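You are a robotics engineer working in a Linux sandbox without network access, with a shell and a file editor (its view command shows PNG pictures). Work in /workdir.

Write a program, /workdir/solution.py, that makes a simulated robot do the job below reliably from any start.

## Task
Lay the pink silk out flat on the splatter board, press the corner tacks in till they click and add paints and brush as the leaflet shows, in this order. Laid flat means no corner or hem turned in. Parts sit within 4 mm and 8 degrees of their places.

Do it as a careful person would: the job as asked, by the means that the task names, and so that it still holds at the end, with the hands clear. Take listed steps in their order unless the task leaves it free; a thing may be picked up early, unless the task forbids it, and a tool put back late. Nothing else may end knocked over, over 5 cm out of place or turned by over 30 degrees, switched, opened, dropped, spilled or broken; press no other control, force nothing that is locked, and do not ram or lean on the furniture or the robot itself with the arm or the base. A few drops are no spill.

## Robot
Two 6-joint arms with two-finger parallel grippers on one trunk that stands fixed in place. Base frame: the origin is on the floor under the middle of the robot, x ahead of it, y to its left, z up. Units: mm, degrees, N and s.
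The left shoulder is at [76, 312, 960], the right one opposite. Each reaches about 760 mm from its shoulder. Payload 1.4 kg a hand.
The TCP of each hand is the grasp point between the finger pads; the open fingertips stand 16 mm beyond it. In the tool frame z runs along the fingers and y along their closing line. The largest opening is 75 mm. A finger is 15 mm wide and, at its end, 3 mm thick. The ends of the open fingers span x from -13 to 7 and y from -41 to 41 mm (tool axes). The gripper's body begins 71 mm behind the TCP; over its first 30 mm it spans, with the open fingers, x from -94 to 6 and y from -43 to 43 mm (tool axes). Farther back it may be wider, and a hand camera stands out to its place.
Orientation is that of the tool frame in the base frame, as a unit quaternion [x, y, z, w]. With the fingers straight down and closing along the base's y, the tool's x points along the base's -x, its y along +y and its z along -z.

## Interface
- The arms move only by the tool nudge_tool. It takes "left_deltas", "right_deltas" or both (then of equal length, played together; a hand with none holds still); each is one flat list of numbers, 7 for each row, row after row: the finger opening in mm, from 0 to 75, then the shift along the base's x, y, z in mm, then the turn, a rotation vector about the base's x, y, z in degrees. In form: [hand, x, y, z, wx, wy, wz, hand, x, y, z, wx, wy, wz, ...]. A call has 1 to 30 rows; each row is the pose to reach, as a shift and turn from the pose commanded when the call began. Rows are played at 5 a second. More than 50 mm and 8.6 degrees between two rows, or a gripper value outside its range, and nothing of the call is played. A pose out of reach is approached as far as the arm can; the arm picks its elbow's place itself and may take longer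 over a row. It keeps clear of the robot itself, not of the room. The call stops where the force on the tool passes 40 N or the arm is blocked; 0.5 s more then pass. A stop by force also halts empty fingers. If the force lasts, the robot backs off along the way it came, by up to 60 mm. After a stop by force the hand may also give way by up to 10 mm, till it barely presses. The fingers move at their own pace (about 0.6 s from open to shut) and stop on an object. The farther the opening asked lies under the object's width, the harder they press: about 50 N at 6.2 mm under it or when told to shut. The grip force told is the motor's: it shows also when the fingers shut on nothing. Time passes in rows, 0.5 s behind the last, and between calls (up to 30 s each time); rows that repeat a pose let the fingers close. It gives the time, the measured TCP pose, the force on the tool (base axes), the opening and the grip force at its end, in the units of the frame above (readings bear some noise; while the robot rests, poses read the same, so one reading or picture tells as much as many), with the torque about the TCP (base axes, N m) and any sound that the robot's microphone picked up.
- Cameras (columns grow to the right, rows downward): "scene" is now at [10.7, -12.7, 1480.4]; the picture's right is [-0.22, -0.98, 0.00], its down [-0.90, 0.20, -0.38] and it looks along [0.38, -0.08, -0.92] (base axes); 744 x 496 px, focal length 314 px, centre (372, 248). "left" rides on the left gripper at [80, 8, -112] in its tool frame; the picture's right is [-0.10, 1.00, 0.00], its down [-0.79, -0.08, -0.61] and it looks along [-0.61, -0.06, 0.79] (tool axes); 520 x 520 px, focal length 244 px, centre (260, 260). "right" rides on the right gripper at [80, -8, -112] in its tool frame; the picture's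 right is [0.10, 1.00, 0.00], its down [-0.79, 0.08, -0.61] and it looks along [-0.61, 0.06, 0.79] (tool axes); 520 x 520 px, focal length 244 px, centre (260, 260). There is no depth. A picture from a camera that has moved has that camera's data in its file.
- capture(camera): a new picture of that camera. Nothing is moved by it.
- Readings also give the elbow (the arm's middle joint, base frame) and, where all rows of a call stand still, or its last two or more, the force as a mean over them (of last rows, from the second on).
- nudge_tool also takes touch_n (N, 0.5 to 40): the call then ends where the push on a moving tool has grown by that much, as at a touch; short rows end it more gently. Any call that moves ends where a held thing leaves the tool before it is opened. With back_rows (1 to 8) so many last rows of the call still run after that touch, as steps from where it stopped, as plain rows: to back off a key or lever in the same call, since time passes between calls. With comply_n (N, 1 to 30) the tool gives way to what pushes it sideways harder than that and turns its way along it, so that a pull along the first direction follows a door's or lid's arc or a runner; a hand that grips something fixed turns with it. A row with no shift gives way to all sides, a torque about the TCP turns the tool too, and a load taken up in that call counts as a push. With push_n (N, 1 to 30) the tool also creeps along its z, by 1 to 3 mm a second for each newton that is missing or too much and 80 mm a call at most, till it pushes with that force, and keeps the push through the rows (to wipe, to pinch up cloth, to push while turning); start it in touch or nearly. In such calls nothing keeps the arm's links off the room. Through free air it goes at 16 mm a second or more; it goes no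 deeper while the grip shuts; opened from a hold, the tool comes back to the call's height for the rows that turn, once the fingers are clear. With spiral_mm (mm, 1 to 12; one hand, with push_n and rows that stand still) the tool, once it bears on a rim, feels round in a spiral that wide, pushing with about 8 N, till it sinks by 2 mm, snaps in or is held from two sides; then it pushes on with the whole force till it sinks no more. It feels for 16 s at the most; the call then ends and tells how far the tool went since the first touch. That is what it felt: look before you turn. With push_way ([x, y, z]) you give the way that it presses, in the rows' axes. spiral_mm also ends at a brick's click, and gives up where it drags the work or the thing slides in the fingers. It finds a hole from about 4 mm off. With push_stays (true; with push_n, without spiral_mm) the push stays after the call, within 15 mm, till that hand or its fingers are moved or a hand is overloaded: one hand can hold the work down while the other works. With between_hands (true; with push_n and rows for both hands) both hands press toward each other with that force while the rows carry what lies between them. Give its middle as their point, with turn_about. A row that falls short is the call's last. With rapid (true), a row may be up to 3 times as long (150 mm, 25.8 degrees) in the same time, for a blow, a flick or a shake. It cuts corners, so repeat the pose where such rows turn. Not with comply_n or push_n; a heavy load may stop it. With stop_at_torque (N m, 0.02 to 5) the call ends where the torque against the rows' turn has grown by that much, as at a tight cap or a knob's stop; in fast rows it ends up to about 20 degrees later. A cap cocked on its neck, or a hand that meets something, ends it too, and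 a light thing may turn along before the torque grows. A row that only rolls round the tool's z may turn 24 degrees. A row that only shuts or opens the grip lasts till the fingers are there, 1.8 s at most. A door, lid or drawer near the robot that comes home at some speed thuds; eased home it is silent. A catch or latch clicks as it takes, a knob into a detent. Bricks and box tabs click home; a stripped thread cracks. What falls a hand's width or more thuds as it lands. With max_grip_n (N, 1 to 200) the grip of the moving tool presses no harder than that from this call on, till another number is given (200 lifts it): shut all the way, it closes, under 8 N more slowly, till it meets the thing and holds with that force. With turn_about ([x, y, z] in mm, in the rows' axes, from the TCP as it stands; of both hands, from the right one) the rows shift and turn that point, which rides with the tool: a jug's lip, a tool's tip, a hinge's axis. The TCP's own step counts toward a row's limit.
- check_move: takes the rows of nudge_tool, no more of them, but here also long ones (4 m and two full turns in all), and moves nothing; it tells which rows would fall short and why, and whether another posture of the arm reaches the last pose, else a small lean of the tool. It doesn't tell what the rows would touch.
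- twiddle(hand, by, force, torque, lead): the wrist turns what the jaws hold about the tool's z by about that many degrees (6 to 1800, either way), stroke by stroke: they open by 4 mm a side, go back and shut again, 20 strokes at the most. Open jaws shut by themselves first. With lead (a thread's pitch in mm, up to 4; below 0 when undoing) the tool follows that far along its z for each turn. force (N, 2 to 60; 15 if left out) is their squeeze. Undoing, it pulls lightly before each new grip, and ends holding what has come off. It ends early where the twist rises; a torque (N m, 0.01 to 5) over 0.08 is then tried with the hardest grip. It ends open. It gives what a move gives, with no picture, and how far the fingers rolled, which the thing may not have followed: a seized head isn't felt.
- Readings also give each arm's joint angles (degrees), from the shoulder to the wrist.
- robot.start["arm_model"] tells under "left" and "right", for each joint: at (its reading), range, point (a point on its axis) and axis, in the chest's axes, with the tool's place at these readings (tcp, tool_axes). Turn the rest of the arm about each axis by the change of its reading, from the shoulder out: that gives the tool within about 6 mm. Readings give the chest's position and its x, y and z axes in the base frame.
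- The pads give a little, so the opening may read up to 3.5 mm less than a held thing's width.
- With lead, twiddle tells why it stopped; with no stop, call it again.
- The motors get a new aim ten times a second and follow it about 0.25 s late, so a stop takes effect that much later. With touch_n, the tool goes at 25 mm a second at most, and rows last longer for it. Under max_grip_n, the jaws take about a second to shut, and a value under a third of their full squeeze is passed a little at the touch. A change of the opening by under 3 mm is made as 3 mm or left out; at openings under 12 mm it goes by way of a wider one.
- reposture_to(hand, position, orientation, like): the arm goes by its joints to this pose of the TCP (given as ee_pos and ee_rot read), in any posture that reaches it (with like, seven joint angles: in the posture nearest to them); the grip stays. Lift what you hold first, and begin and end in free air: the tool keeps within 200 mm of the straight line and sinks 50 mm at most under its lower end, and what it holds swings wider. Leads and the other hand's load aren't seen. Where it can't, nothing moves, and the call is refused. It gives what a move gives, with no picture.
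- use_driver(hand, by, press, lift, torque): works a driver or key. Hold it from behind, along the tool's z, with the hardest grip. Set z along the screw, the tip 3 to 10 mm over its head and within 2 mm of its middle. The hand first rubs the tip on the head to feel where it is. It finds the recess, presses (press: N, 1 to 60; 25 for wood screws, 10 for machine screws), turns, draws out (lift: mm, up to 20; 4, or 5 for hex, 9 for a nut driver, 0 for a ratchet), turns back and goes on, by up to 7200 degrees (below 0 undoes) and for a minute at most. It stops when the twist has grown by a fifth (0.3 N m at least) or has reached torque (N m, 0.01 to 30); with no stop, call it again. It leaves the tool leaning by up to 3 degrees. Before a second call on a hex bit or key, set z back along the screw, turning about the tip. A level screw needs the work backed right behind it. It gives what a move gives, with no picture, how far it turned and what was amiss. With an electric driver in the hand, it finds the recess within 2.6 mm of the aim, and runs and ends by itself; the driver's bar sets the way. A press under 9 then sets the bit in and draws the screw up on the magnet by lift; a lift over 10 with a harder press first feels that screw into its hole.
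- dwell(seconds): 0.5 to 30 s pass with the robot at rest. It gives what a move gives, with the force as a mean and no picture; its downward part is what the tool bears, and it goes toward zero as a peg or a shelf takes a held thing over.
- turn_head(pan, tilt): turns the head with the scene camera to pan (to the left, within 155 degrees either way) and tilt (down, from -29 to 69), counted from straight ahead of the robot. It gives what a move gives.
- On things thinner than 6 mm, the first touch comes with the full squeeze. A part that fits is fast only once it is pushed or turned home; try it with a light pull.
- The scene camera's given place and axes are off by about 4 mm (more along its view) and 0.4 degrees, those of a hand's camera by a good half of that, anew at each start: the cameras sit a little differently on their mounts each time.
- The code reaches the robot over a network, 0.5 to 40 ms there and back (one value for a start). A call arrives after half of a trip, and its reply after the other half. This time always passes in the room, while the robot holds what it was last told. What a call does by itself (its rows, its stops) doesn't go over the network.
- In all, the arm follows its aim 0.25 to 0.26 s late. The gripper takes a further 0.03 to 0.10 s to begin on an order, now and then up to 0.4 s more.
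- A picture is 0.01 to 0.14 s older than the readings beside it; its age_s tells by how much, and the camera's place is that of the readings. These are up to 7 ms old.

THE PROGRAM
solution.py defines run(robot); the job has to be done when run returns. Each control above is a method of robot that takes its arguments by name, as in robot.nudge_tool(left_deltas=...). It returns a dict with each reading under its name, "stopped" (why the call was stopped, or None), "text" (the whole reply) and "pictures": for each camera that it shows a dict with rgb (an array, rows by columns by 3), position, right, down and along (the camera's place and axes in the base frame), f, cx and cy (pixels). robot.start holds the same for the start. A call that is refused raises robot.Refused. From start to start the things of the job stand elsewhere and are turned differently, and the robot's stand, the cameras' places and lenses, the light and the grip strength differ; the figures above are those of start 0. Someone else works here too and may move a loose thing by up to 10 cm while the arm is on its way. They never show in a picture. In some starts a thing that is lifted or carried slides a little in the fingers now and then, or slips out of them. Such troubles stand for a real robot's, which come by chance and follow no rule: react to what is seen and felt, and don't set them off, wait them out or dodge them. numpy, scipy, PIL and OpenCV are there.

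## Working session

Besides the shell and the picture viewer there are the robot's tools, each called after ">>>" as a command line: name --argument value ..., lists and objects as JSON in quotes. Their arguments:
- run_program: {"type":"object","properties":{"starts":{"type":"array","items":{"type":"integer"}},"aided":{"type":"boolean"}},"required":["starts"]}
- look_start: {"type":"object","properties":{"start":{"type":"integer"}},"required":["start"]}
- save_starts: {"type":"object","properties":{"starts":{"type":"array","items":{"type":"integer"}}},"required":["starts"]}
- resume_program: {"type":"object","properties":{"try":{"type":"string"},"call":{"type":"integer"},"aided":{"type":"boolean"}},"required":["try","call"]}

Start 0 reads:
t: 0.0
left_ee_pos: [248.5, 480.1, 974.8]
left_ee_rot: [-0.001, 1.0, 0.003, 0.002]
left_ft_force: [0.0, -0.4, 0.0]
left_wrist_torque: [-0.02, 0.02, -0.04]
left_gripper_width: 74.9
left_grasp_force: 0.0
left_joint angles: [-37.7, 4.3, 0.0, 101.2, 74.0, 90.1, -37.6]
left_elbow: [91.0, 323.9, 1222.7]
right_ee_pos: [305.7, -132.0, 975.6]
right_ee_rot: [-0.002, 1.0, 0.004, 0.0]
right_ft_force: [0.3, 0.1, -0.3]
right_wrist_torque: [0.02, -0.02, 0.0]
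right_gripper_width: 74.9
right_grasp_force: 0.1
right_joint angles: [29.9, 13.5, 0.0, 90.5, 75.8, 89.6, 29.7]
right_elbow: [130.9, -258.9, 1217.1]
chest position: [-0.0, -0.0, 959.9]
chest axes: [[1.0, 0.0004, 0.0], [-0.0004, 1.0, 0.0], [0.0, 0.0, 1.0]]
head pan, tilt: [-12.7, 67.4]
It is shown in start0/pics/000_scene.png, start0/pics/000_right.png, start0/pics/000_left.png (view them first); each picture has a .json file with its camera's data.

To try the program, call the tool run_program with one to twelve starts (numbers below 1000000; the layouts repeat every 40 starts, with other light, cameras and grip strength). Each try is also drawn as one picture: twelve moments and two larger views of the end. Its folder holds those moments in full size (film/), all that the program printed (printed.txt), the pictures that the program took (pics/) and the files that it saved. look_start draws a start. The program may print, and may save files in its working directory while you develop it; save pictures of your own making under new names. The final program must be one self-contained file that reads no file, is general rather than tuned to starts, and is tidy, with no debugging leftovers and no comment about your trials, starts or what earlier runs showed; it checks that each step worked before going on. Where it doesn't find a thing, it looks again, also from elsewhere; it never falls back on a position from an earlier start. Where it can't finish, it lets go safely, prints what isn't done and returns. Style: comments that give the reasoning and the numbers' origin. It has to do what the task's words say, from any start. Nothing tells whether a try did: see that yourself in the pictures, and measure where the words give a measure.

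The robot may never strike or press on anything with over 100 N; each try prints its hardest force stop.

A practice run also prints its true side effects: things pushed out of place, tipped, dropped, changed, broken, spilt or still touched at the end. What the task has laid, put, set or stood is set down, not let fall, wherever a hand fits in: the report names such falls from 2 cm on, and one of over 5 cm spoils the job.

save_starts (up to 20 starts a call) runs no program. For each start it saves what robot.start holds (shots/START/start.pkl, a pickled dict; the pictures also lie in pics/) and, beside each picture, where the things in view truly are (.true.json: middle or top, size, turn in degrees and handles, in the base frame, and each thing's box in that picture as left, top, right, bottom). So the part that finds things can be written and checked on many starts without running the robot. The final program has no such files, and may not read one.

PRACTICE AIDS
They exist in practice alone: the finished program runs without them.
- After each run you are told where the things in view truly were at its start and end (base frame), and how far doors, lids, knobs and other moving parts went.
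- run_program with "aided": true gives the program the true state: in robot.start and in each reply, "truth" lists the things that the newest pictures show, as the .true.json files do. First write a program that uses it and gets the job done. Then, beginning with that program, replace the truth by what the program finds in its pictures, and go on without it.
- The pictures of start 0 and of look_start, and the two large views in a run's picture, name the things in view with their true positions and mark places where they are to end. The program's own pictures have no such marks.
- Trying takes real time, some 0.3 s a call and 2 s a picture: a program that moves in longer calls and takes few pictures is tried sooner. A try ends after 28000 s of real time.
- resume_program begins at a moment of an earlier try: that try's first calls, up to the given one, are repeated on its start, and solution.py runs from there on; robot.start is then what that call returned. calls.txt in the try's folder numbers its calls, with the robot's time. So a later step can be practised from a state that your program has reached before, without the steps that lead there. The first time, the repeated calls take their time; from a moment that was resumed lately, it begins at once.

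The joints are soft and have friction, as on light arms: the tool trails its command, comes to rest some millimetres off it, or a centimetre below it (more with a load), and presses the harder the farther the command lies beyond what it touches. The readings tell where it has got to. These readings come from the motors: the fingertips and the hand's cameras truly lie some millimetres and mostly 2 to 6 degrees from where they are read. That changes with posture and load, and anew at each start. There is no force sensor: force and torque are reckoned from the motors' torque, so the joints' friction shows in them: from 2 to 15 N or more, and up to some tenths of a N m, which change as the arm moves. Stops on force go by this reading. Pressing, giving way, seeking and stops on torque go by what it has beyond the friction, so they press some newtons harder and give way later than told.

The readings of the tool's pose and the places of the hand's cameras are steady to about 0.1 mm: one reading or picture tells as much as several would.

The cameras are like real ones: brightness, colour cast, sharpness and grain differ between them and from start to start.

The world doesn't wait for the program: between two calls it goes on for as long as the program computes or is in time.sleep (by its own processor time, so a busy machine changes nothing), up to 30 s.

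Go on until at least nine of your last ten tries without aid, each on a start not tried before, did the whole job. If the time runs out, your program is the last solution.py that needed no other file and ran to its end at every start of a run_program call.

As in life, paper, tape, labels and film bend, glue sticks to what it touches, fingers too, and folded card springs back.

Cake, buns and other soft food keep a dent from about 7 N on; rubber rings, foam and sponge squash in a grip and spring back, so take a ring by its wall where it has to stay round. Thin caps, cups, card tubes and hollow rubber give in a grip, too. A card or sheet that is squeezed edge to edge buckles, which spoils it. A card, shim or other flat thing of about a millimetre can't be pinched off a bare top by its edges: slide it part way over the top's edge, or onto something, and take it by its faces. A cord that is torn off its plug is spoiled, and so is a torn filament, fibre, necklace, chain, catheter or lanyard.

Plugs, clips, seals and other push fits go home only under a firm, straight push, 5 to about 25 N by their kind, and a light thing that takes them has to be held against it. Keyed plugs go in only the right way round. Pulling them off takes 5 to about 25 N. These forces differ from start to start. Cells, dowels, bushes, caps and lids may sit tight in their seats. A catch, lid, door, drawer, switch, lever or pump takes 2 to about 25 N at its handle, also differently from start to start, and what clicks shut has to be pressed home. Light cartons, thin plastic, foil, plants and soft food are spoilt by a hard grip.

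```bash
cd /workdir; ls -laR . | head -50; cat start0/pics/*.json; nproc; python3 -c "import cv2, scipy, numpy; print(cv2.__version__, scipy.__version__, numpy.__version__)"
```

```text
.:
total 16
drwxr-xr-x  4 agent agent 4096 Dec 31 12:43 .
drwxr-xr-x 22 root  root  4096 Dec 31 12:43 ..
drwxr-xr-x  2 agent agent 4096 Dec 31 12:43 pics
drwxr-xr-x  3 agent agent 4096 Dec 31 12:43 start0

./pics:
total 8
drwxr-xr-x 2 agent agent 4096 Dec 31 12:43 .
drwxr-xr-x 4 agent agent 4096 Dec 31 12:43 ..

./start0:
total 12
drwxr-xr-x 3 agent agent 4096 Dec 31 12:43 .
drwxr-xr-x 4 agent agent 4096 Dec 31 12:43 ..
drwxr-xr-x 2 agent agent 4096 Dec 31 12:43 pics

./start0/pics:
total 1352
drwxr-xr-x 2 agent agent   4096 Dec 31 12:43 .
drwxr-xr-x 3 agent agent   4096 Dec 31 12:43 ..
-rw-r--r-- 1 agent agent    197 Jan  1  1970 000_left.json
-rw-r--r-- 1 agent agent 417688 Jan  1  1970 000_left.png
-rw-r--r-- 1 agent agent    197 Jan  1  1970 000_right.json
-rw-r--r-- 1 agent agent 421022 Jan  1  1970 000_right.png
-rw-r--r-- 1 agent agent    196 Jan  1  1970 000_scene.json
-rw-r--r-- 1 agent agent 523452 Jan  1  1970 000_scene.png
{"position": [167.4, 486.3, 1086.8], "right": [0.0938, 0.9956, 0.0082], "down": [0.7846, -0.0791, 0.6149], "along": [0.6128, -0.0512, -0.7886], "f": 244.3, "cx": 260.0, "cy": 260.0, "age_s": 0.052}{"position": [224.7, -142.3, 1088.1], "right": [-0.1023, 0.9947, 0.0096], "down": [0.7867, 0.0749, 0.6128], "along": [0.6089, 0.0702, -0.7901], "f": 244.3, "cx": 260.0, "cy": 260.0, "age_s": 0.031}{"position": [10.7, -12.7, 1480.4], "right": [-0.2196, -0.9756, 0.0], "down": [-0.9006, 0.2027, -0.3845], "along": [0.3751, -0.0844, -0.9231], "f": 314.4, "cx": 372.0, "cy": 248.0, "age_s": 0.045}2
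4.12.0 1.16.1 2.3.5
```

View /workdir/start0/pics/000_scene.png

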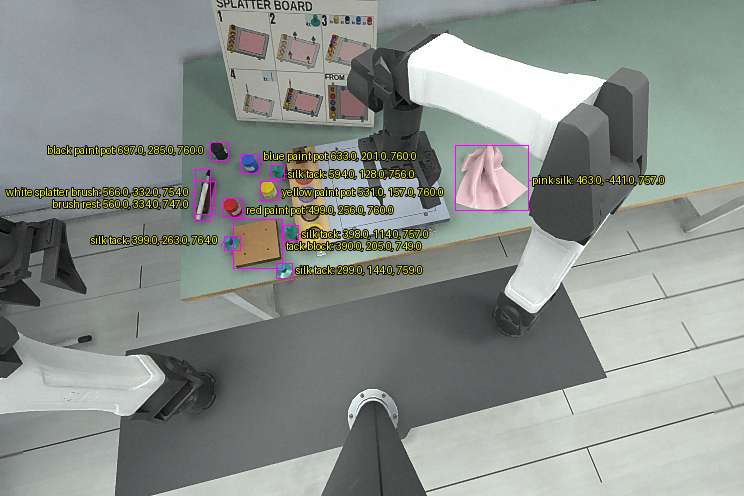

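View /workdir/start0/pics/000_right.png

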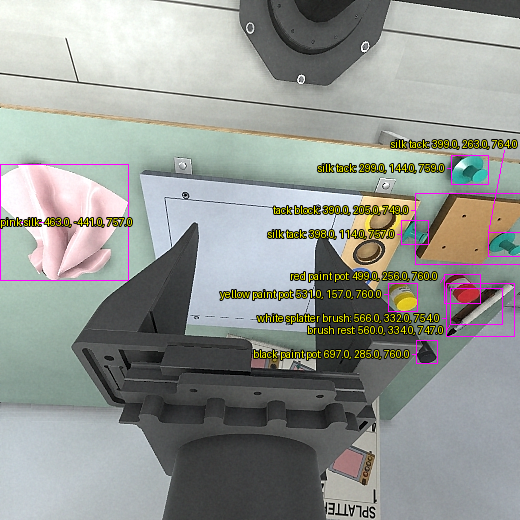

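View /workdir/start0/pics/000_left.png

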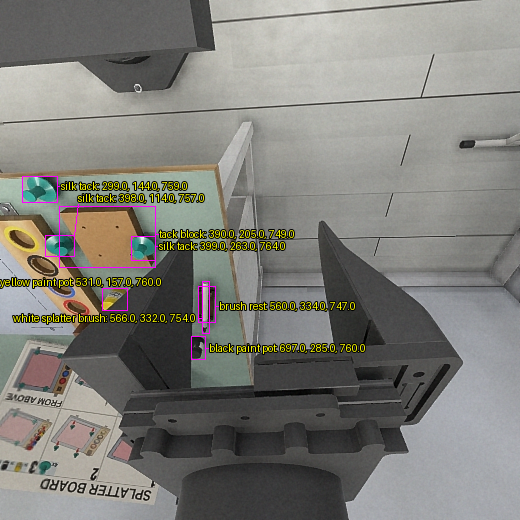

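>>> save_starts --starts '[0,1,2,3,4,5,6,7,8,9,10,11,12,13,14,15,16,17,18,19]'

```text
shots/0: start.pkl, pics/000_scene.true.json, pics/000_right.true.json, pics/000_left.true.json
shots/1: start.pkl, pics/000_scene.true.json, pics/000_right.true.json, pics/000_left.true.json
shots/2: start.pkl, pics/000_scene.true.json, pics/000_right.true.json, pics/000_left.true.json
shots/3: start.pkl, pics/000_scene.true.json, pics/000_right.true.json, pics/000_left.true.json
shots/4: start.pkl, pics/000_scene.true.json, pics/000_right.true.json, pics/000_left.true.json
shots/5: start.pkl, pics/000_scene.true.json, pics/000_right.true.json, pics/000_left.true.json
shots/6: start.pkl, pics/000_scene.true.json, pics/000_right.true.json, pics/000_left.true.json
shots/7: start.pkl, pics/000_scene.true.json, pics/000_right.true.json, pics/000_left.true.json
shots/8: start.pkl, pics/000_scene.true.json, pics/000_right.true.json, pics/000_left.true.json
shots/9: start.pkl, pics/000_scene.true.json, pics/000_right.true.json, pics/000_left.true.json
shots/10: start.pkl, pics/000_scene.true.json, pics/000_right.true.json, pics/000_left.true.json
shots/11: start.pkl, pics/000_scene.true.json, pics/000_right.true.json, pics/000_left.true.json
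shots/12: start.pkl, pics/000_scene.true.json, pics/000_right.true.json, pics/000_left.true.json
shots/13: start.pkl, pics/000_scene.true.json, pics/000_right.true.json, pics/000_left.true.json
shots/14: start.pkl, pics/000_scene.true.json, pics/000_right.true.json, pics/000_left.true.json
shots/15: start.pkl, pics/000_scene.true.json, pics/000_right.true.json, pics/000_left.true.json
shots/16: start.pkl, pics/000_scene.true.json, pics/000_right.true.json, pics/000_left.true.json
shots/17: start.pkl, pics/000_scene.true.json, pics/000_right.true.json, pics/000_left.true.json
shots/18: start.pkl, pics/000_scene.true.json, pics/000_right.true.json, pics/000_left.true.json
shots/19: start.pkl, pics/000_scene.true.json, pics/000_right.true.json, pics/000_left.true.json
```

>>> look_start --start 1

```text
t: 0.0
left_ee_pos: [225.2, 499.2, 1030.8]
left_ee_rot: [-0.003, 1.0, 0.003, 0.002]
left_ft_force: [-0.1, 0.4, 0.6]
left_wrist_torque: [0.0, 0.03, -0.04]
left_gripper_width: 75.0
left_grasp_force: 0.1
left_joint angles: [-43.6, 4.3, 0.0, 88.5, 86.8, 90.1, -43.3]
left_elbow: [89.0, 327.9, 1223.1]
right_ee_pos: [270.0, -32.8, 976.0]
right_ee_rot: [-0.001, 1.0, 0.004, -0.001]
right_ft_force: [1.1, -0.2, -0.5]
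right_wrist_torque: [0.0, -0.02, 0.02]
right_gripper_width: 75.0
right_grasp_force: 0.1
right_joint angles: [46.3, 21.3, 0.0, 80.2, 78.3, 89.6, 46.1]
right_elbow: [140.0, -216.0, 1206.1]
chest position: [0.1, 0.0, 960.1]
chest axes: [[1.0, 0.0, 0.0], [0.0, 1.0, 0.0], [0.0, 0.0, 1.0]]
head pan, tilt: [-5.4, 63.1]
pictures: runs/002_start1/pics/000_scene.png, runs/002_start1/pics/000_right.png, runs/002_start1/pics/000_left.png
```

```bash
cd /workdir; ls shots/0/pics; for c in scene right left; do cat shots/0/pics/000_$c.true.json; echo; done; python3 -c "
import pickle
d=pickle.load(open('shots/0/start.pkl','rb'))
for k,v in d.items():
    if k!='pictures': print(k,':',v)
print({k:(v.shape if hasattr(v,'shape') else v) for k,v in d['pictures']['scene'].items()})
"
```

```text
000_left.json
000_left.png
000_left.true.json
000_right.json
000_right.png
000_right.true.json
000_scene.json
000_scene.png
000_scene.true.json
{"time_s": 0.0, "things": [{"name": "pink silk", "centre": [463.0, -441.0, 757.0], "corners": [[352.0, -459.0, 751.0], [502.0, -508.0, 740.0], [536.0, -414.0, 740.0], [397.0, -328.0, 742.0]], "top_z": 795.0, "own_corners": [[489.0, -379.0, 740.0], [502.0, -508.0, 740.0], [393.0, -540.0, 740.0], [397.0, -328.0, 742.0]], "lies_open": 0.43, "box": [455, 145, 528, 210]}, {"name": "splatter board", "top": [500.0, -140.0, 760.0], "size": [258.0, 258.0], "yaw": -90.0}, {"name": "red paint pot", "centre": [499.0, 256.0, 760.0], "size": [36.0, 36.0, 40.0], "yaw": 24.0, "tilt": 0, "foot_top_z": [740.0, 780.0], "box": [223, 198, 242, 217]}, {"name": "blue paint pot", "centre": [633.0, 201.0, 760.0], "size": [36.0, 36.0, 40.0], "yaw": 178.0, "tilt": 0, "foot_top_z": [740.0, 780.0], "box": [241, 154, 259, 173]}, {"name": "black paint pot", "centre": [697.0, 285.0, 760.0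], "size": [36.0, 36.0, 40.0], "yaw": 103.0, "tilt": 0, "foot_top_z": [740.0, 780.0], "box": [210, 142, 228, 160]}, {"name": "yellow paint pot", "centre": [531.0, 157.0, 760.0], "size": [36.0, 36.0, 40.0], "yaw": -98.0, "tilt": 0, "foot_top_z": [740.0, 780.0], "box": [260, 181, 278, 200]}, {"name": "white splatter brush", "centre": [566.0, 332.0, 754.0], "size": [12.0, 12.0, 162.0], "yaw": -102.0, "tilt": 90, "foot_top_z": [747.0, 761.0], "box": [195, 169, 210, 221]}, {"name": "silk tack", "centre": [299.0, 144.0, 759.0], "size": [38.0, 38.0, 39.0], "yaw": 63.0, "tilt": 0, "foot_top_z": [740.0, 779.0], "box": [276, 263, 292, 278]}, {"name": "silk tack", "centre": [399.0, 263.0, 764.0], "size": [38.0, 38.0, 39.0], "yaw": -133.0, "tilt": 6, "foot_top_z": [742.0, 786.0], "box": [224, 236, 240, 250]}, {"name": "silk tack", "centre": [398.0, 114.0, 757.0], "size": [38.0, 38.0, 39.0], "yaw": 9.0, "tilt": 40, "foot_top_z": [728.0, 786.0], "box": [283, 225, 298, 240]}, {"name": "silk tack", "centre": [594.0, 128.0, 756.0], "size": [38.0, 38.0, 39.0], "yaw": 37.0, "tilt": 35, "foot_top_z": [725.0, 787.0], "box": [270, 165, 284, 178]}, {"name": "tack block", "centre": [390.0, 205.0, 749.0], "size": [110.0, 110.0, 18.0], "yaw": -90.0, "tilt": 0, "foot_top_z": [740.0, 758.0], "box": [233, 219, 282, 268]}, {"name": "brush rest", "centre": [560.0, 334.0, 747.0], "size": [32.0, 100.0, 14.0], "yaw": -102.0, "tilt": 0, "foot_top_z": [740.0, 754.0], "box": [195, 181, 215, 214]}]}
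{"time_s": 0.0, "things": [{"name": "pink silk", "centre": [463.0, -441.0, 757.0], "corners": [[352.0, -459.0, 751.0], [502.0, -508.0, 740.0], [536.0, -414.0, 740.0], [397.0, -328.0, 742.0]], "top_z": 795.0, "own_corners": [[489.0, -379.0, 740.0], [502.0, -508.0, 740.0], [393.0, -540.0, 740.0], [397.0, -328.0, 742.0]], "lies_open": 0.43, "box": [0, 164, 128, 280]}, {"name": "splatter board", "top": [500.0, -140.0, 760.0], "size": [258.0, 258.0], "yaw": -90.0}, {"name": "red paint pot", "centre": [499.0, 256.0, 760.0], "size": [36.0, 36.0, 40.0], "yaw": 24.0, "tilt": 0, "foot_top_z": [740.0, 780.0], "box": [444, 274, 480, 303]}, {"name": "blue paint pot", "centre": [633.0, 201.0, 760.0], "size": [36.0, 36.0, 40.0], "yaw": 178.0, "tilt": 0, "foot_top_z": [740.0, 780.0]}, {"name": "black paint pot", "centre": [697.0, 285.0, 760.0], "size": [36.0, 36.0, 40.0], "yaw": 103.0, "tilt": 0, "foot_top_z": [740.0, 780.0], "box": [416, 340, 437, 363]}, {"name": "yellow paint pot", "centre": [531.0, 157.0, 760.0], "size": [36.0, 36.0, 40.0], "yaw": -98.0, "tilt": 0, "foot_top_z": [740.0, 780.0], "box": [388, 283, 417, 311]}, {"name": "white splatter brush", "centre": [566.0, 332.0, 754.0], "size": [12.0, 12.0, 162.0], "yaw": -102.0, "tilt": 90, "foot_top_z": [747.0, 761.0], "box": [446, 283, 514, 336]}, {"name": "silk tack", "centre": [299.0, 144.0, 759.0], "size": [38.0, 38.0, 39.0], "yaw": 63.0, "tilt": 0, "foot_top_z": [740.0, 779.0], "box": [451, 155, 488, 184]}, {"name": "silk tack", "centre": [399.0, 263.0, 764.0], "size": [38.0, 38.0, 39.0], "yaw": -133.0, "tilt": 6, "foot_top_z": [742.0, 786.0], "box": [488, 232, 520, 256]}, {"name": "silk tack", "centre": [398.0, 114.0, 757.0], "size": [38.0, 38.0, 39.0], "yaw": 9.0, "tilt": 40, "foot_top_z": [728.0, 786.0], "box": [401, 220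, 428, 244]}, {"name": "silk tack", "centre": [594.0, 128.0, 756.0], "size": [38.0, 38.0, 39.0], "yaw": 37.0, "tilt": 35, "foot_top_z": [725.0, 787.0]}, {"name": "tack block", "centre": [390.0, 205.0, 749.0], "size": [110.0, 110.0, 18.0], "yaw": -90.0, "tilt": 0, "foot_top_z": [740.0, 758.0], "box": [415, 193, 520, 264]}, {"name": "brush rest", "centre": [560.0, 334.0, 747.0], "size": [32.0, 100.0, 14.0], "yaw": -102.0, "tilt": 0, "foot_top_z": [740.0, 754.0], "box": [450, 288, 502, 324]}]}
{"time_s": 0.0, "things": [{"name": "pink silk", "centre": [463.0, -441.0, 757.0], "corners": [[352.0, -459.0, 751.0], [502.0, -508.0, 740.0], [536.0, -414.0, 740.0], [397.0, -328.0, 742.0]], "top_z": 795.0, "own_corners": [[489.0, -379.0, 740.0], [502.0, -508.0, 740.0], [393.0, -540.0, 740.0], [397.0, -328.0, 742.0]], "lies_open": 0.43}, {"name": "splatter board", "top": [500.0, -140.0, 760.0], "size": [258.0, 258.0], "yaw": -90.0}, {"name": "red paint pot", "centre": [499.0, 256.0, 760.0], "size": [36.0, 36.0, 40.0], "yaw": 24.0, "tilt": 0, "foot_top_z": [740.0, 780.0]}, {"name": "blue paint pot", "centre": [633.0, 201.0, 760.0], "size": [36.0, 36.0, 40.0], "yaw": 178.0, "tilt": 0, "foot_top_z": [740.0, 780.0]}, {"name": "black paint pot", "centre": [697.0, 285.0, 760.0], "size": [36.0, 36.0, 40.0], "yaw": 103.0, "tilt": 0, "foot_top_z": [740.0, 780.0], "box": [191, 336, 205, 359]}, {"name": "yellow paint pot", "centre": [531.0, 157.0, 760.0], "size": [36.0, 36.0, 40.0], "yaw": -98.0, "tilt": 0, "foot_top_z": [740.0, 780.0], "box": [102, 288, 127, 310]}, {"name": "white splatter brush", "centre": [566.0, 332.0, 754.0], "size": [12.0, 12.0, 162.0], "yaw": -102.0, "tilt": 90, "foot_top_z": [747.0, 761.0], "box": [202, 281, 209, 333]}, {"name": "silk tack", "centre": [299.0, 144.0, 759.0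], "size": [38.0, 38.0, 39.0], "yaw": 63.0, "tilt": 0, "foot_top_z": [740.0, 779.0], "box": [22, 176, 57, 202]}, {"name": "silk tack", "centre": [399.0, 263.0, 764.0], "size": [38.0, 38.0, 39.0], "yaw": -133.0, "tilt": 6, "foot_top_z": [742.0, 786.0], "box": [131, 236, 155, 260]}, {"name": "silk tack", "centre": [398.0, 114.0, 757.0], "size": [38.0, 38.0, 39.0], "yaw": 9.0, "tilt": 40, "foot_top_z": [728.0, 786.0], "box": [45, 235, 74, 256]}, {"name": "silk tack", "centre": [594.0, 128.0, 756.0], "size": [38.0, 38.0, 39.0], "yaw": 37.0, "tilt": 35, "foot_top_z": [725.0, 787.0]}, {"name": "tack block", "centre": [390.0, 205.0, 749.0], "size": [110.0, 110.0, 18.0], "yaw": -90.0, "tilt": 0, "foot_top_z": [740.0, 758.0], "box": [59, 206, 155, 267]}, {"name": "brush rest", "centre": [560.0, 334.0, 747.0], "size": [32.0, 100.0, 14.0], "yaw": -102.0, "tilt": 0, "foot_top_z": [740.0, 754.0], "box": [198, 286, 215, 322]}]}
stopped : None
text : t: 0.0
left_ee_pos: [248.5, 480.1, 974.8]
left_ee_rot: [-0.001, 1.0, 0.003, 0.002]
left_ft_force: [0.0, -0.4, 0.0]
left_wrist_torque: [-0.02, 0.02, -0.04]
left_gripper_width: 74.9
left_grasp_force: 0.0
left_joint angles: [-37.7, 4.3, 0.0, 101.2, 74.0, 90.1, -37.6]
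left_elbow: [91.0, 323.9, 1222.7]
right_ee_pos: [305.7, -132.0, 975.6]
right_ee_rot: [-0.002, 1.0, 0.004, 0.0]
right_ft_force: [0.3, 0.1, -0.3]
right_wrist_torque: [0.02, -0.02, 0.0]
right_gripper_width: 74.9
right_grasp_force: 0.1
right_joint angles: [29.9, 13.5, 0.0, 90.5, 75.8, 89.6, 29.7]
right_elbow: [130.9, -258.9, 1217.1]
chest position: [-0.0, -0.0, 959.9]
chest axes: [[1.0, 0.0004, 0.0], [-0.0004, 1.0, 0.0], [0.0, 0.0, 1.0]]
head pan, tilt: [-12.7, 67.4]
t : 0.0
left_ee_pos : [248.5, 480.1, 974.8]
left_ee_rot : [-0.001, 1.0, 0.003, 0.002]
left_ft_force : [0.0, -0.4, 0.0]
left_wrist_torque : [-0.02, 0.02, -0.04]
left_gripper_width : 74.9
left_grasp_force : 0.0
left_joint angles : [-37.7, 4.3, 0.0, 101.2, 74.0, 90.1, -37.6]
left_elbow : [91.0, 323.9, 1222.7]
right_ee_pos : [305.7, -132.0, 975.6]
right_ee_rot : [-0.002, 1.0, 0.004, 0.0]
right_ft_force : [0.3, 0.1, -0.3]
right_wrist_torque : [0.02, -0.02, 0.0]
right_gripper_width : 74.9
right_grasp_force : 0.1
right_joint angles : [29.9, 13.5, 0.0, 90.5, 75.8, 89.6, 29.7]
right_elbow : [130.9, -258.9, 1217.1]
chest position : [-0.0, -0.0, 959.9]
chest axes : [[1.0, 0.0004, 0.0], [-0.0004, 1.0, 0.0], [0.0, 0.0, 1.0]]
head pan, tilt : [-12.7, 67.4]
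arm_model : {'left': {'at': [-37.67, 4.33, 0.0, 101.23, 73.97, 90.15, -37.57], 'range': [[-148.0, 173.0], [-88.0, 118.0], [0.0, 0.0], [2.0, 175.0], [-88.0, 88.0], [2.0, 178.0], [-118.0, 118.0]], 'point': [[60.0, 300.0, -40.9], [75.8, 312.2, 0.0], [75.8, 312.2, 0.0], [91.6, 324.4, 263.2], [291.2, 478.4, 255.3], [322.9, 503.0, 181.6], [291.8, 479.1, 146.0]], 'axis': [[0.0, 0.0, -1.0], [-0.6111, 0.7916, 0.0], [0.0, 0.0, 0.0], [-0.6111, 0.7916, 0.0], [-0.6111, 0.7916, 0.0], [0.7915, 0.6111, 0.0082], [-0.0049, -0.007, 1.0]], 'slides': [False, False, False, False, False, False, False], 'tcp': [248.5, 479.9, 14.8], 'tool_axes': [[-1.0, -0.0016, -0.0049], [-0.0017, 1.0, 0.007], [0.0049, 0.007, -1.0]]}, 'right': {'at': [29.92, 13.45, 0.0, 90.49, 75.75, 89.57, 29.74], 'range': [[-148.0, 173.0], [-88.0, 118.0], [0.0, 0.0], [2.0, 175.0], [-88.0, 88.0], [2.0, 178.0], [-118.0, 118.0]], 'point': [[60.0, -300.0, -40.9], [77.3, -290.0, 0.0], [77.3, -290.0, 0.0], [130.6, -259.4, 256.8], [349.2, -133.5, 255.9], [383.8, -113.7, 182.1], [349.5, -133.0, 146.6]], 'axis': [[0.0, 0.0, 1.0], [-0.4988, 0.8667, 0.0], [0.0, 0.0, 0.0], [-0.4988, 0.8667, 0.0], [-0.4988, 0.8667, 0.0], [-0.8667, -0.4988, -0.0052], [0.0008, 0.0091, -1.0]], 'slides': [False, False, False, False, False, False, False], 'tcp': [305.7, -132.0, 15.6], 'tool_axes': [[-1.0, -0.0032, -0.0008], [-0.0032, 1.0, 0.0091], [0.0008, 0.0091, -1.0]]}}
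{'position': (3,), 'right': (3,), 'down': (3,), 'along': (3,), 'f': 314.4, 'cx': 372.0, 'cy': 248.0, 'age_s': 0.045, 'rgb': (496, 744, 3)}
```

View /workdir/runs/002_start1/pics/000_scene.png

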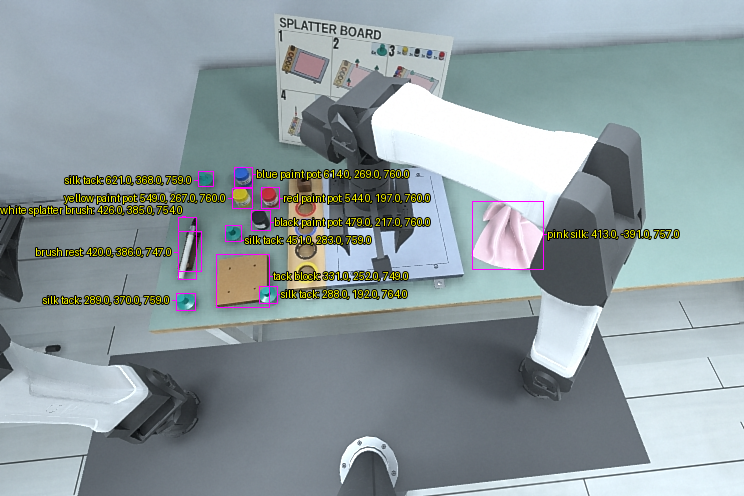

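>>> save_starts --starts '[20,21,22,23,24,25,26,27,28,29,30,31,32,33,34,35,36,37,38,39]'

```text
shots/20: start.pkl, pics/000_scene.true.json, pics/000_right.true.json, pics/000_left.true.json
shots/21: start.pkl, pics/000_scene.true.json, pics/000_right.true.json, pics/000_left.true.json
shots/22: start.pkl, pics/000_scene.true.json, pics/000_right.true.json, pics/000_left.true.json
shots/23: start.pkl, pics/000_scene.true.json, pics/000_right.true.json, pics/000_left.true.json
shots/24: start.pkl, pics/000_scene.true.json, pics/000_right.true.json, pics/000_left.true.json
shots/25: start.pkl, pics/000_scene.true.json, pics/000_right.true.json, pics/000_left.true.json
shots/26: start.pkl, pics/000_scene.true.json, pics/000_right.true.json, pics/000_left.true.json
shots/27: start.pkl, pics/000_scene.true.json, pics/000_right.true.json, pics/000_left.true.json
shots/28: start.pkl, pics/000_scene.true.json, pics/000_right.true.json, pics/000_left.true.json
shots/29: start.pkl, pics/000_scene.true.json, pics/000_right.true.json, pics/000_left.true.json
shots/30: start.pkl, pics/000_scene.true.json, pics/000_right.true.json, pics/000_left.true.json
shots/31: start.pkl, pics/000_scene.true.json, pics/000_right.true.json, pics/000_left.true.json
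shots/32: start.pkl, pics/000_scene.true.json, pics/000_right.true.json, pics/000_left.true.json
shots/33: start.pkl, pics/000_scene.true.json, pics/000_right.true.json, pics/000_left.true.json
shots/34: start.pkl, pics/000_scene.true.json, pics/000_right.true.json, pics/000_left.true.json
shots/35: start.pkl, pics/000_scene.true.json, pics/000_right.true.json, pics/000_left.true.json
shots/36: start.pkl, pics/000_scene.true.json, pics/000_right.true.json, pics/000_left.true.json
shots/37: start.pkl, pics/000_scene.true.json, pics/000_right.true.json, pics/000_left.true.json
shots/38: start.pkl, pics/000_scene.true.json, pics/000_right.true.json, pics/000_left.true.json
shots/39: start.pkl, pics/000_scene.true.json, pics/000_right.true.json, pics/000_left.true.json
```

```bash
cd /workdir; mkdir -p dev v; cat > dev/survey.py <<'E'
import json,pickle,numpy as np,cv2
for s in range(40):
    t=json.load(open(f'shots/{s}/pics/000_scene.true.json'))['things']
    d=pickle.load(open(f'shots/{s}/start.pkl','rb'))
    o=f'{s:2d} '
    for x in t:
        n=x['name']
        if n=='pink silk': o+=f"silk{[int(v) for v in x['centre']]} o{x['lies_open']} "
        elif 'board' in n: o+=f"B{[int(v) for v in x['top']]} {x['size'][0]:.0f} y{x['yaw']:.0f} "
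        elif n=='silk tack': o+=f"t{x['tilt']}/{x['centre'][2]:.0f} "
        elif 'splatter brush' in n: o+=f"{n[:5]}{[int(v) for v in x['centre']]} y{x['yaw']:.0f} "
    print(o,len(t))
ims=[pickle.load(open(f'shots/{s}/start.pkl','rb'))['pictures']['scene']['rgb'][:360,100:660] for s in range(40)]
for k in range(2):
    m=np.vstack([np.hstack(ims[k*12+r*3:k*12+r*3+3]) for r in range(4)])
    cv2.imwrite(f'v/m{k}.png',m[...,::-1])
E
python3 dev/survey.py
```

```text
 0 silk[463, -441, 757] o0.43 B[500, -140, 760] 258 y-90 white[566, 332, 754] y-102 t0/759 t6/764 t40/757 t35/756  13
 1 silk[413, -391, 757] o0.43 B[450, -90, 760] 258 y-90 white[426, 385, 754] y-94 t0/759 t0/759 t5/764 t0/759  13
 2 silk[363, -291, 757] o0.43 B[400, 10, 760] 258 y-90 white[499, 483, 754] y-96 t41/757 t0/759 t6/764 t0/759  13
 3 silk[463, -341, 757] o0.43 B[500, -40, 760] 258 y-90 white[567, 410, 754] y-73 t0/759 t0/759 t40/757 t0/759  13
 4 silk[463, -341, 757] o0.43 B[500, -40, 760] 258 y-90 white[539, 371, 754] y-56 t0/759 t0/759 t0/759 t40/757  13
 5 silk[413, -491, 757] o0.43 B[450, -190, 760] 258 y-90 white[457, 226, 754] y-90 t35/756 t41/757 t0/759 t0/759  13
 6 silk[413, -341, 757] o0.43 B[450, -40, 760] 258 y-90 white[518, 433, 754] y-68 t0/759 t0/759 t0/759 t35/756  13
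 7 silk[413, -491, 757] o0.43 B[450, -190, 760] 258 y-90 white[422, 305, 754] y-101 t35/756 t0/759 t0/759 t0/759  13
 8 silk[363, -341, 757] o0.43 B[400, -40, 760] 258 y-90 white[403, 418, 754] y-89 t41/757 t0/759 t36/756 t0/759  13
 9 silk[363, -341, 757] o0.43 B[400, -40, 760] 258 y-90 white[376, 425, 754] y-106 t38/757 t35/756 t0/759 t0/759  13
10 silk[413, -341, 757] o0.43 B[450, -40, 760] 258 y-90 white[469, 409, 754] y-95 t39/757 t0/764 t0/759  12
11 silk[463, -441, 757] o0.43 B[500, -140, 760] 258 y-90 white[509, 299, 754] y-94 t37/756 t0/759 t0/759 t0/759  13
12 silk[463, -441, 757] o0.43 white[494, 309, 754] y-82 t0/759 t0/759 t38/757 t0/759  12
13 silk[413, -391, 757] o0.43 B[450, -90, 760] 258 y-90 white[475, 410, 754] y-97 t0/759 t37/756 t40/757 t35/756  13
14 silk[463, -341, 757] o0.43 B[500, -40, 760] 258 y-90 white[615, 446, 754] y-98 t0/759 t0/759 t40/757 t0/759  13
15 silk[363, -341, 757] o0.43 B[400, -40, 760] 258 y-90 white[454, 428, 754] y-105 t35/756 t0/759 t0/759 t35/756  13
16 silk[363, -391, 757] o0.43 B[400, -90, 760] 258 y-90 white[444, 387, 754] y-101 t0/759 t38/757 t0/759 t0/759  13
17 silk[363, -341, 757] o0.43 B[400, -40, 760] 258 y-90 white[464, 417, 754] y-91 t0/759 t0/759 t0/759 t0/759  13
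18 silk[413, -391, 757] o0.43 B[450, -90, 760] 258 y-90 white[424, 356, 754] y-93 t41/757 t0/759 t35/756 t38/757  13
19 silk[363, -341, 757] o0.43 B[400, -40, 760] 258 y-90 white[443, 452, 754] y-75 t0/759 t0/759 t0/759 t0/759  13
20 silk[463, -341, 757] o0.43 B[500, -40, 760] 258 y-90 white[605, 438, 754] y-93 t0/759 t0/759 t41/757 t35/756  13
21 silk[413, -391, 757] o0.43 B[450, -90, 760] 258 y-90 white[426, 367, 754] y-92 t0/759 t0/759 t0/759 t0/764  13
22 silk[413, -341, 757] o0.43 B[450, -40, 760] 258 y-90 white[506, 423, 754] y-80 t0/759 t35/756 t113/755 t0/759  13
23 silk[463, -341, 757] o0.43 B[500, -40, 760] 258 y-90 white[624, 400, 754] y-82 t0/759 t0/759 t36/756 t0/759  12
24 silk[413, -391, 757] o0.43 B[450, -90, 760] 258 y-90 white[437, 383, 754] y-92 t0/759 t0/759 t0/759 t35/756  13
25 silk[463, -291, 757] o0.43 B[500, 10, 760] 258 y-90 white[459, 461, 754] y-92 t35/756 t41/757 t0/764 t0/759  13Traceback (most recent call last):
  File "/workdir/dev/survey.py", line 9, in <module>
    elif 'board' in n: o+=f"B{[int(v) for v in x['top']]} {x['size'][0]:.0f} y{x['yaw']:.0f} "
                                               ~^^^^^^^
KeyError: 'top'
```

View /workdir/v/m0.png

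```text
The path /workdir/v/m0.png does not exist. Please provide a valid path.
```

```bash
cd /workdir; cat > dev/survey.py <<'E'
import json,pickle,numpy as np,cv2
names=set()
for s in range(40):
    T={}
    for c in ['scene','left','right']:
        for x in json.load(open(f'shots/{s}/pics/000_{c}.true.json'))['things']:
            T[(x['name'],tuple(x.get('centre',x.get('top'))))]=x
    t=list(T.values())
    o=f'{s:2d} '
    for x in t:
        n=x['name']; names.add(n)
        if n=='pink silk': o+=f"silk{[int(v) for v in x['centre']]} o{x['lies_open']} {(np.array(x['own_corners'])-x['centre'])[:,:2].astype(int).tolist()}"
        elif 'board' in n: o+=f"B{[int(v) for v in x.get('top',x.get('centre'))]} {x['size']} y{x['yaw']:.0f} "
        elif n=='silk tack': o+=f"t{x['tilt']}/{x['centre'][2]:.0f} "
        elif 'pot' in n and x['tilt']>0: o+=f"POT{x['tilt']} "
    print(o,len(t))
print(names)
ims=[pickle.load(open(f'shots/{s}/start.pkl','rb'))['pictures']['scene']['rgb'][:360,100:660] for s in range(40)]
for k in range(3):
    m=np.vstack([np.hstack(ims[k*12+r*3:k*12+r*3+3]) for r in range(4)])
    cv2.imwrite(f'v/m{k}.png',m[...,::-1])
E
python3 dev/survey.py
```

```text
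 0 silk[463, -441, 757] o0.43 [[26, 62], [39, -67], [-70, -99], [-66, 113]]B[500, -140, 760] [258.0, 258.0] y-90 t0/759 t6/764 t40/757 t35/756  13
 1 silk[413, -391, 757] o0.43 [[26, 62], [39, -68], [-70, -100], [-66, 113]]B[450, -90, 760] [258.0, 258.0] y-90 t0/759 t0/759 t5/764 t0/759  13
 2 silk[363, -291, 757] o0.43 [[26, 62], [39, -68], [-70, -100], [-66, 113]]B[400, 10, 760] [258.0, 258.0] y-90 t41/757 t0/759 t6/764 t0/759  13
 3 silk[463, -341, 757] o0.43 [[26, 62], [39, -68], [-70, -100], [-66, 113]]B[500, -40, 760] [258.0, 258.0] y-90 t0/759 t0/759 t40/757 t0/759  13
 4 silk[463, -341, 757] o0.43 [[26, 62], [39, -67], [-70, -99], [-66, 113]]B[500, -40, 760] [258.0, 258.0] y-90 t0/759 t0/759 t0/759 t40/757  13
 5 silk[413, -491, 757] o0.43 [[26, 62], [39, -67], [-70, -99], [-66, 113]]B[450, -190, 760] [258.0, 258.0] y-90 t35/756 t41/757 t0/759 t0/759  13
 6 silk[413, -341, 757] o0.43 [[26, 62], [39, -68], [-70, -100], [-66, 113]]B[450, -40, 760] [258.0, 258.0] y-90 t0/759 t0/759 t0/759 t35/756  13
 7 silk[413, -491, 757] o0.43 [[26, 62], [39, -68], [-70, -100], [-66, 113]]B[450, -190, 760] [258.0, 258.0] y-90 t35/756 t0/759 t0/759 t0/759  13
 8 silk[363, -341, 757] o0.43 [[26, 62], [39, -68], [-70, -100], [-66, 113]]B[400, -40, 760] [258.0, 258.0] y-90 t41/757 t0/759 t36/756 t0/759  13
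 9 silk[363, -341, 757] o0.43 [[26, 62], [39, -67], [-70, -99], [-66, 113]]B[400, -40, 760] [258.0, 258.0] y-90 t38/757 t35/756 t0/759 t0/759  13
10 silk[413, -341, 757] o0.43 [[26, 62], [39, -67], [-70, -99], [-66, 113]]B[450, -40, 760] [258.0, 258.0] y-90 t39/757 t0/764 t0/759  12
11 silk[463, -441, 757] o0.43 [[26, 62], [39, -68], [-70, -100], [-66, 113]]B[500, -140, 760] [258.0, 258.0] y-90 t37/756 t0/759 t0/759 t0/759  13
12 silk[463, -441, 757] o0.43 [[26, 62], [39, -67], [-70, -99], [-66, 113]]t0/759 t0/759 t38/757 t0/759  12
13 silk[413, -391, 757] o0.43 [[26, 62], [39, -68], [-70, -100], [-66, 113]]B[450, -90, 760] [258.0, 258.0] y-90 t0/759 t37/756 t40/757 t35/756  13
14 silk[463, -341, 757] o0.43 [[26, 62], [39, -68], [-70, -100], [-66, 113]]B[500, -40, 760] [258.0, 258.0] y-90 t0/759 t0/759 t40/757 t0/759  13
15 silk[363, -341, 757] o0.43 [[26, 62], [39, -67], [-70, -99], [-66, 113]]B[400, -40, 760] [258.0, 258.0] y-90 t35/756 t0/759 t0/759 t35/756  13
16 silk[363, -391, 757] o0.43 [[26, 62], [39, -68], [-70, -100], [-66, 113]]B[400, -90, 760] [258.0, 258.0] y-90 t0/759 t38/757 t0/759 t0/759  13
17 silk[363, -341, 757] o0.43 [[26, 62], [39, -67], [-70, -99], [-66, 113]]B[400, -40, 760] [258.0, 258.0] y-90 t0/759 t0/759 t0/759 t0/759  13
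18 silk[413, -391, 757] o0.43 [[26, 62], [39, -67], [-70, -99], [-66, 113]]B[450, -90, 760] [258.0, 258.0] y-90 t41/757 t0/759 t35/756 t38/757  13
19 silk[363, -341, 757] o0.43 [[26, 62], [39, -67], [-70, -99], [-66, 113]]B[400, -40, 760] [258.0, 258.0] y-90 t0/759 t0/759 t0/759 t0/759  13
20 silk[463, -341, 757] o0.43 [[26, 62], [39, -67], [-70, -99], [-66, 113]]B[500, -40, 760] [258.0, 258.0] y-90 t0/759 t0/759 t41/757 t35/756  13
21 silk[413, -391, 757] o0.43 [[26, 62], [39, -67], [-70, -99], [-66, 113]]B[450, -90, 760] [258.0, 258.0] y-90 t0/759 t0/759 t0/759 t0/764  13
22 silk[413, -341, 757] o0.43 [[26, 62], [39, -67], [-70, -99], [-66, 113]]B[450, -40, 760] [258.0, 258.0] y-90 t0/759 t35/756 t113/755 t0/759  13
23 silk[463, -341, 757] o0.43 [[26, 62], [39, -68], [-70, -100], [-66, 113]]B[500, -40, 760] [258.0, 258.0] y-90 t0/759 t0/759 t36/756 t0/759  12
24 silk[413, -391, 757] o0.43 [[26, 62], [39, -68], [-70, -100], [-66, 113]]B[450, -90, 760] [258.0, 258.0] y-90 t0/759 t0/759 t0/759 t35/756  13
25 silk[463, -291, 757] o0.43 [[26, 62], [39, -67], [-70, -99], [-66, 113]]B[500, 10, 760] [258.0, 258.0] y-90 t35/756 t41/757 t0/764 t0/759  13
26 silk[313, -341, 757] o0.43 [[26, 62], [39, -67], [-70, -99], [-66, 113]]B[350, -40, 760] [258.0, 258.0] y-90 t0/759 t0/759 t0/764 t0/759 B[676, 86, 873] [420.0, 193.0, 265.0] y-101  14
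27 silk[363, -391, 757] o0.43 [[26, 62], [39, -67], [-70, -99], [-66, 113]]B[400, -90, 760] [258.0, 258.0] y-90 t39/757 t0/759 t5/766 t0/759  13
28 silk[413, -291, 757] o0.43 [[26, 62], [39, -67], [-70, -99], [-66, 113]]B[450, 10, 760] [258.0, 258.0] y-90 t0/759 t37/757 t0/759 t0/759  13
29 silk[313, -441, 757] o0.43 [[26, 62], [39, -67], [-70, -99], [-66, 113]]B[350, -140, 760] [258.0, 258.0] y-90 t0/759 t0/759 t0/759 t38/757  13
30 silk[413, -491, 757] o0.43 [[26, 62], [39, -68], [-70, -100], [-66, 113]]B[450, -190, 760] [258.0, 258.0] y-90 t35/756 t0/759 t0/759 t0/759  13
31 silk[363, -391, 757] o0.43 [[26, 62], [39, -67], [-70, -99], [-66, 113]]B[400, -90, 760] [258.0, 258.0] y-90 t0/759 t0/759 t0/759 t41/757  13
32 silk[413, -491, 757] o0.43 [[26, 62], [39, -67], [-70, -99], [-66, 113]]B[450, -190, 760] [258.0, 258.0] y-90 t0/759 t0/759 t0/759 t37/756  13
33 silk[363, -391, 757] o0.43 [[26, 62], [39, -68], [-70, -100], [-66, 113]]B[400, -90, 760] [258.0, 258.0] y-90 t0/759 t40/757 t40/757 t0/759  13
34 silk[363, -341, 757] o0.43 [[26, 62], [39, -68], [-70, -100], [-66, 113]]B[400, -40, 760] [258.0, 258.0] y-90 t41/757 t0/759 t5/766 t0/759  13
35 silk[313, -341, 757] o0.43 [[26, 62], [39, -68], [-70, -100], [-66, 113]]B[350, -40, 760] [258.0, 258.0] y-90 t0/759 t0/759 t44/758 t0/759  13
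36 silk[413, -491, 757] o0.43 [[26, 62], [39, -68], [-70, -100], [-66, 113]]B[450, -190, 760] [258.0, 258.0] y-90 t0/759 t0/759 t35/756 t0/759  13
37 silk[313, -291, 757] o0.43 [[26, 62], [39, -68], [-70, -100], [-66, 113]]B[350, 10, 760] [258.0, 258.0] y-90 t35/756 t41/757 t0/759 t0/759 B[650, -72, 873] [420.0, 193.0, 265.0] y-88  14
38 silk[463, -441, 757] o0.43 [[26, 62], [39, -67], [-70, -99], [-66, 113]]B[500, -140, 760] [258.0, 258.0] y-90 t35/756 t0/759 t0/759 t35/756  13
39 silk[413, -391, 757] o0.43 [[26, 62], [39, -67], [-70, -99], [-66, 113]]B[450, -90, 760] [258.0, 258.0] y-90 t0/759 t38/757 t0/759 t37/756  13
{'blue paint pot', 'silk tack', 'yellow paint pot', 'black paint pot', 'red paint pot', 'pink silk', 'white splatter brush', 'brush rest', 'splatter board', 'tack block', 'splatter board leaflet'}
```

View /workdir/v/m0.png

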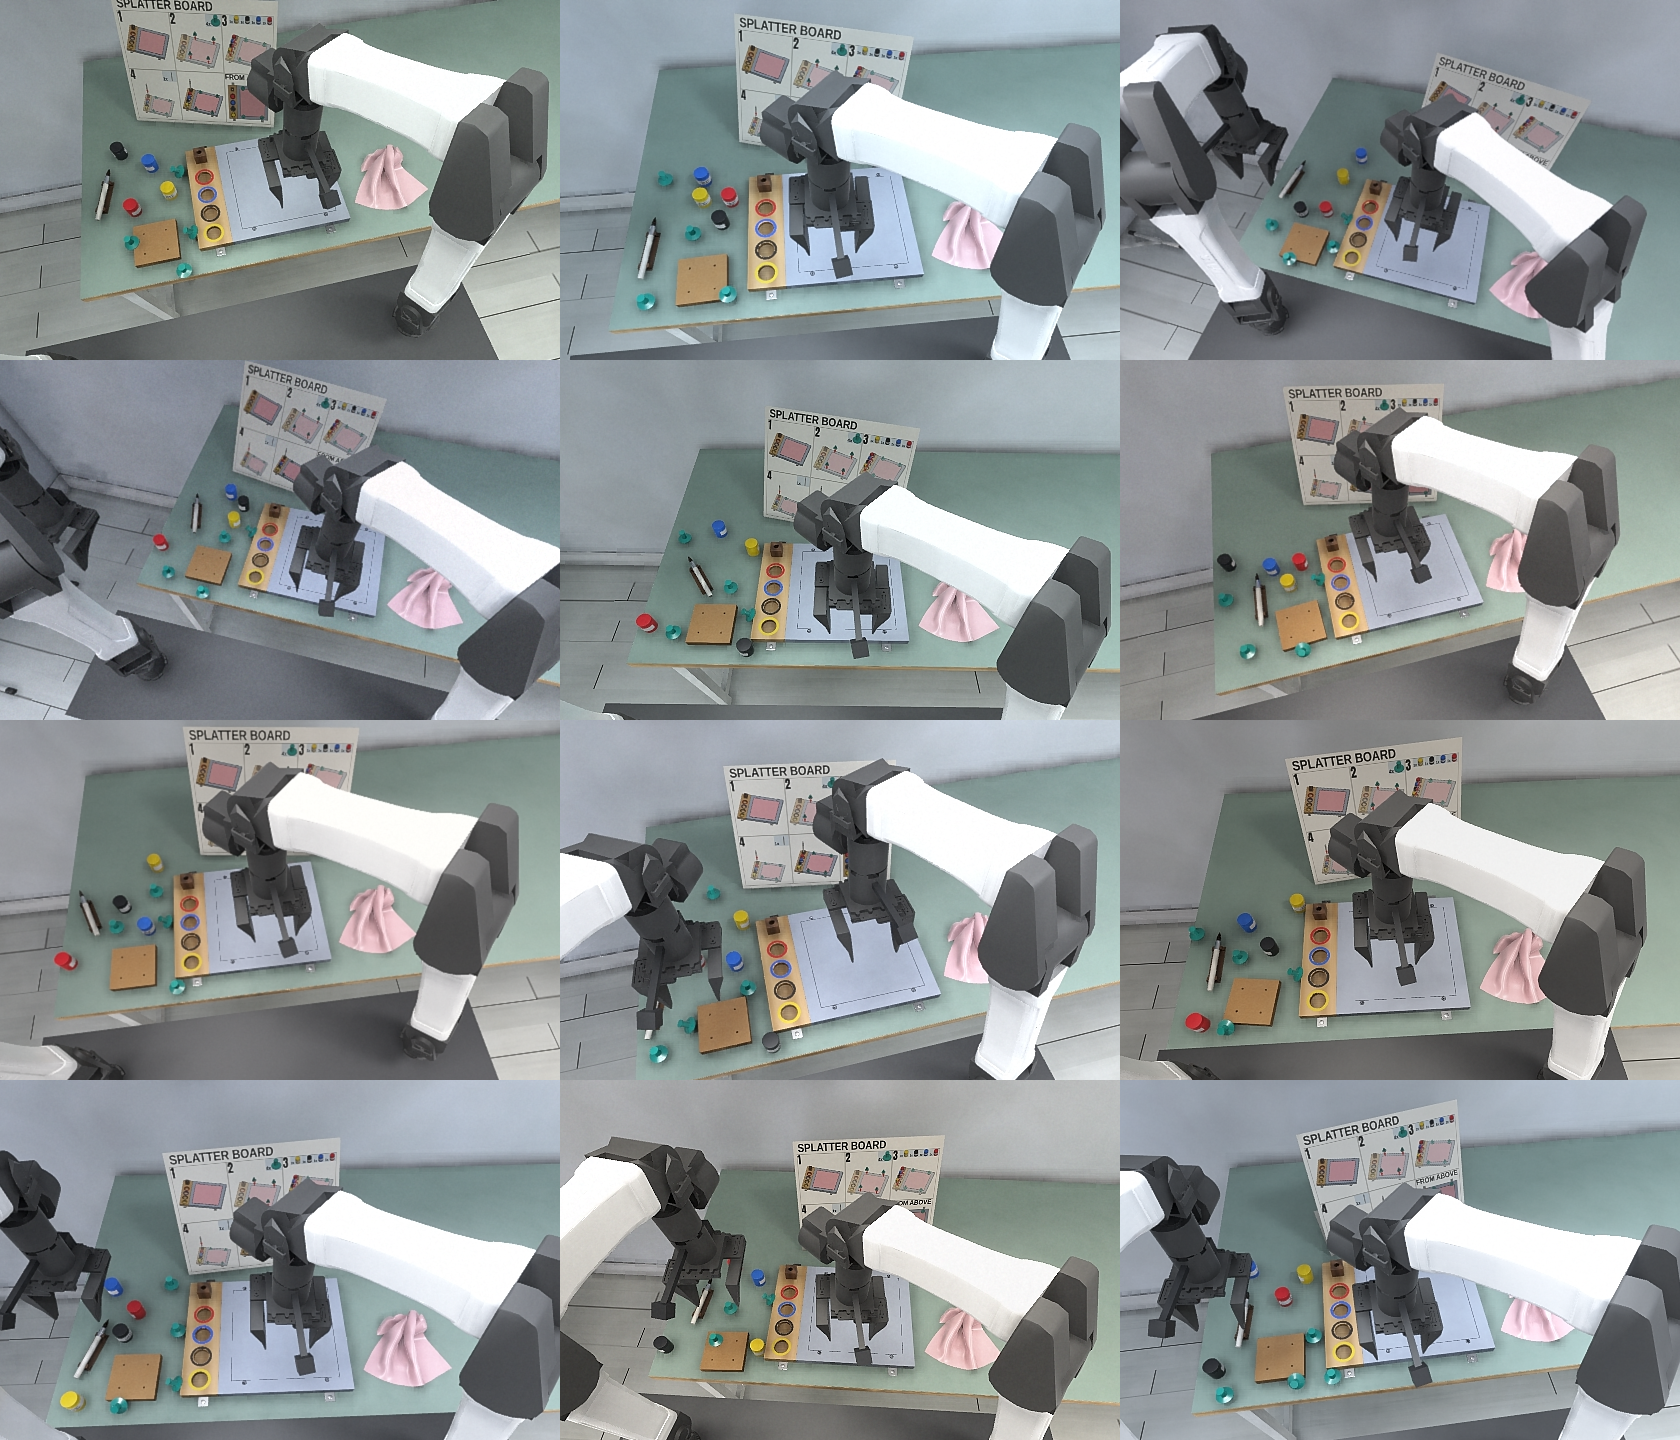

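```bash
cd /workdir; cat > solution.py <<'E'
import numpy as np, os, sys, time
from scipy.spatial.transform import Rotation as Rot
DOWN=np.diag([-1.,1,-1])
def tool(yaw=0,pitch=0,roll=0):
    return Rot.from_euler('z',yaw,degrees=True).as_matrix()@Rot.from_euler('y',-pitch,degrees=True).as_matrix()@DOWN@Rot.from_euler('z',roll,degrees=True).as_matrix()
def run(robot):
    print(os.getcwd(), os.listdir('.'), os.path.exists('/workdir/dev'), sys.version)
    st={'r':robot.start}
    print(robot.start.keys())
    def go(h,p,R,g=75):
        r=st['r']
        p0=np.array(r[h+'_ee_pos']);R0=Rot.from_quat(r[h+'_ee_rot'])
        d=np.array(p)-p0; w=(Rot.from_matrix(R)*R0.inv()).as_rotvec(degrees=True)
        n=int(max(np.linalg.norm(d)/40,np.linalg.norm(w)/7))+1
        rows=[x for i in range(1,n+1) for x in [g,*(d*i/n),*(w*i/n)]]
        print(robot.check_move(**{h+'_deltas':rows}))
        t=time.time()
        r=st['r']=robot.nudge_tool(**{h+'_deltas':rows})
        print('GO',h,p,time.time()-t,list(r['pictures']));print(r['text'])
    go('right',[250,-480,1000],tool())
    r=robot.turn_head(pan=-10,tilt=55); print(r['text'],list(r['pictures']))
    r=robot.capture(camera='scene'); print(r['text']); print(r.get('truth'))
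    go('right',[420,-440,860],tool(0,-20))
    robot.capture(camera='right')
    go('right',[400,-140,900],tool(0,-25))
    robot.capture(camera='right')
    go('right',[700,-60,930],tool(10,50))
    robot.capture(camera='right')
    go('right',[250,-480,1000],tool())
    go('left',[300,144,900],tool(0,0))
    go('left',[300,144,820],tool(0,0))
    robot.capture(camera='left')
    go('left',[398,114,820],tool(0,0))
    robot.capture(camera='left')
    go('left',[570,332,820],tool(0,0))
    robot.capture(camera='left')
    go('left',[600,30,850],tool(0,0))
    robot.capture(camera='left')
    go('left',[480,30,820],tool(0,0))
    robot.capture(camera='left')
E
```

```text
(no output)
```

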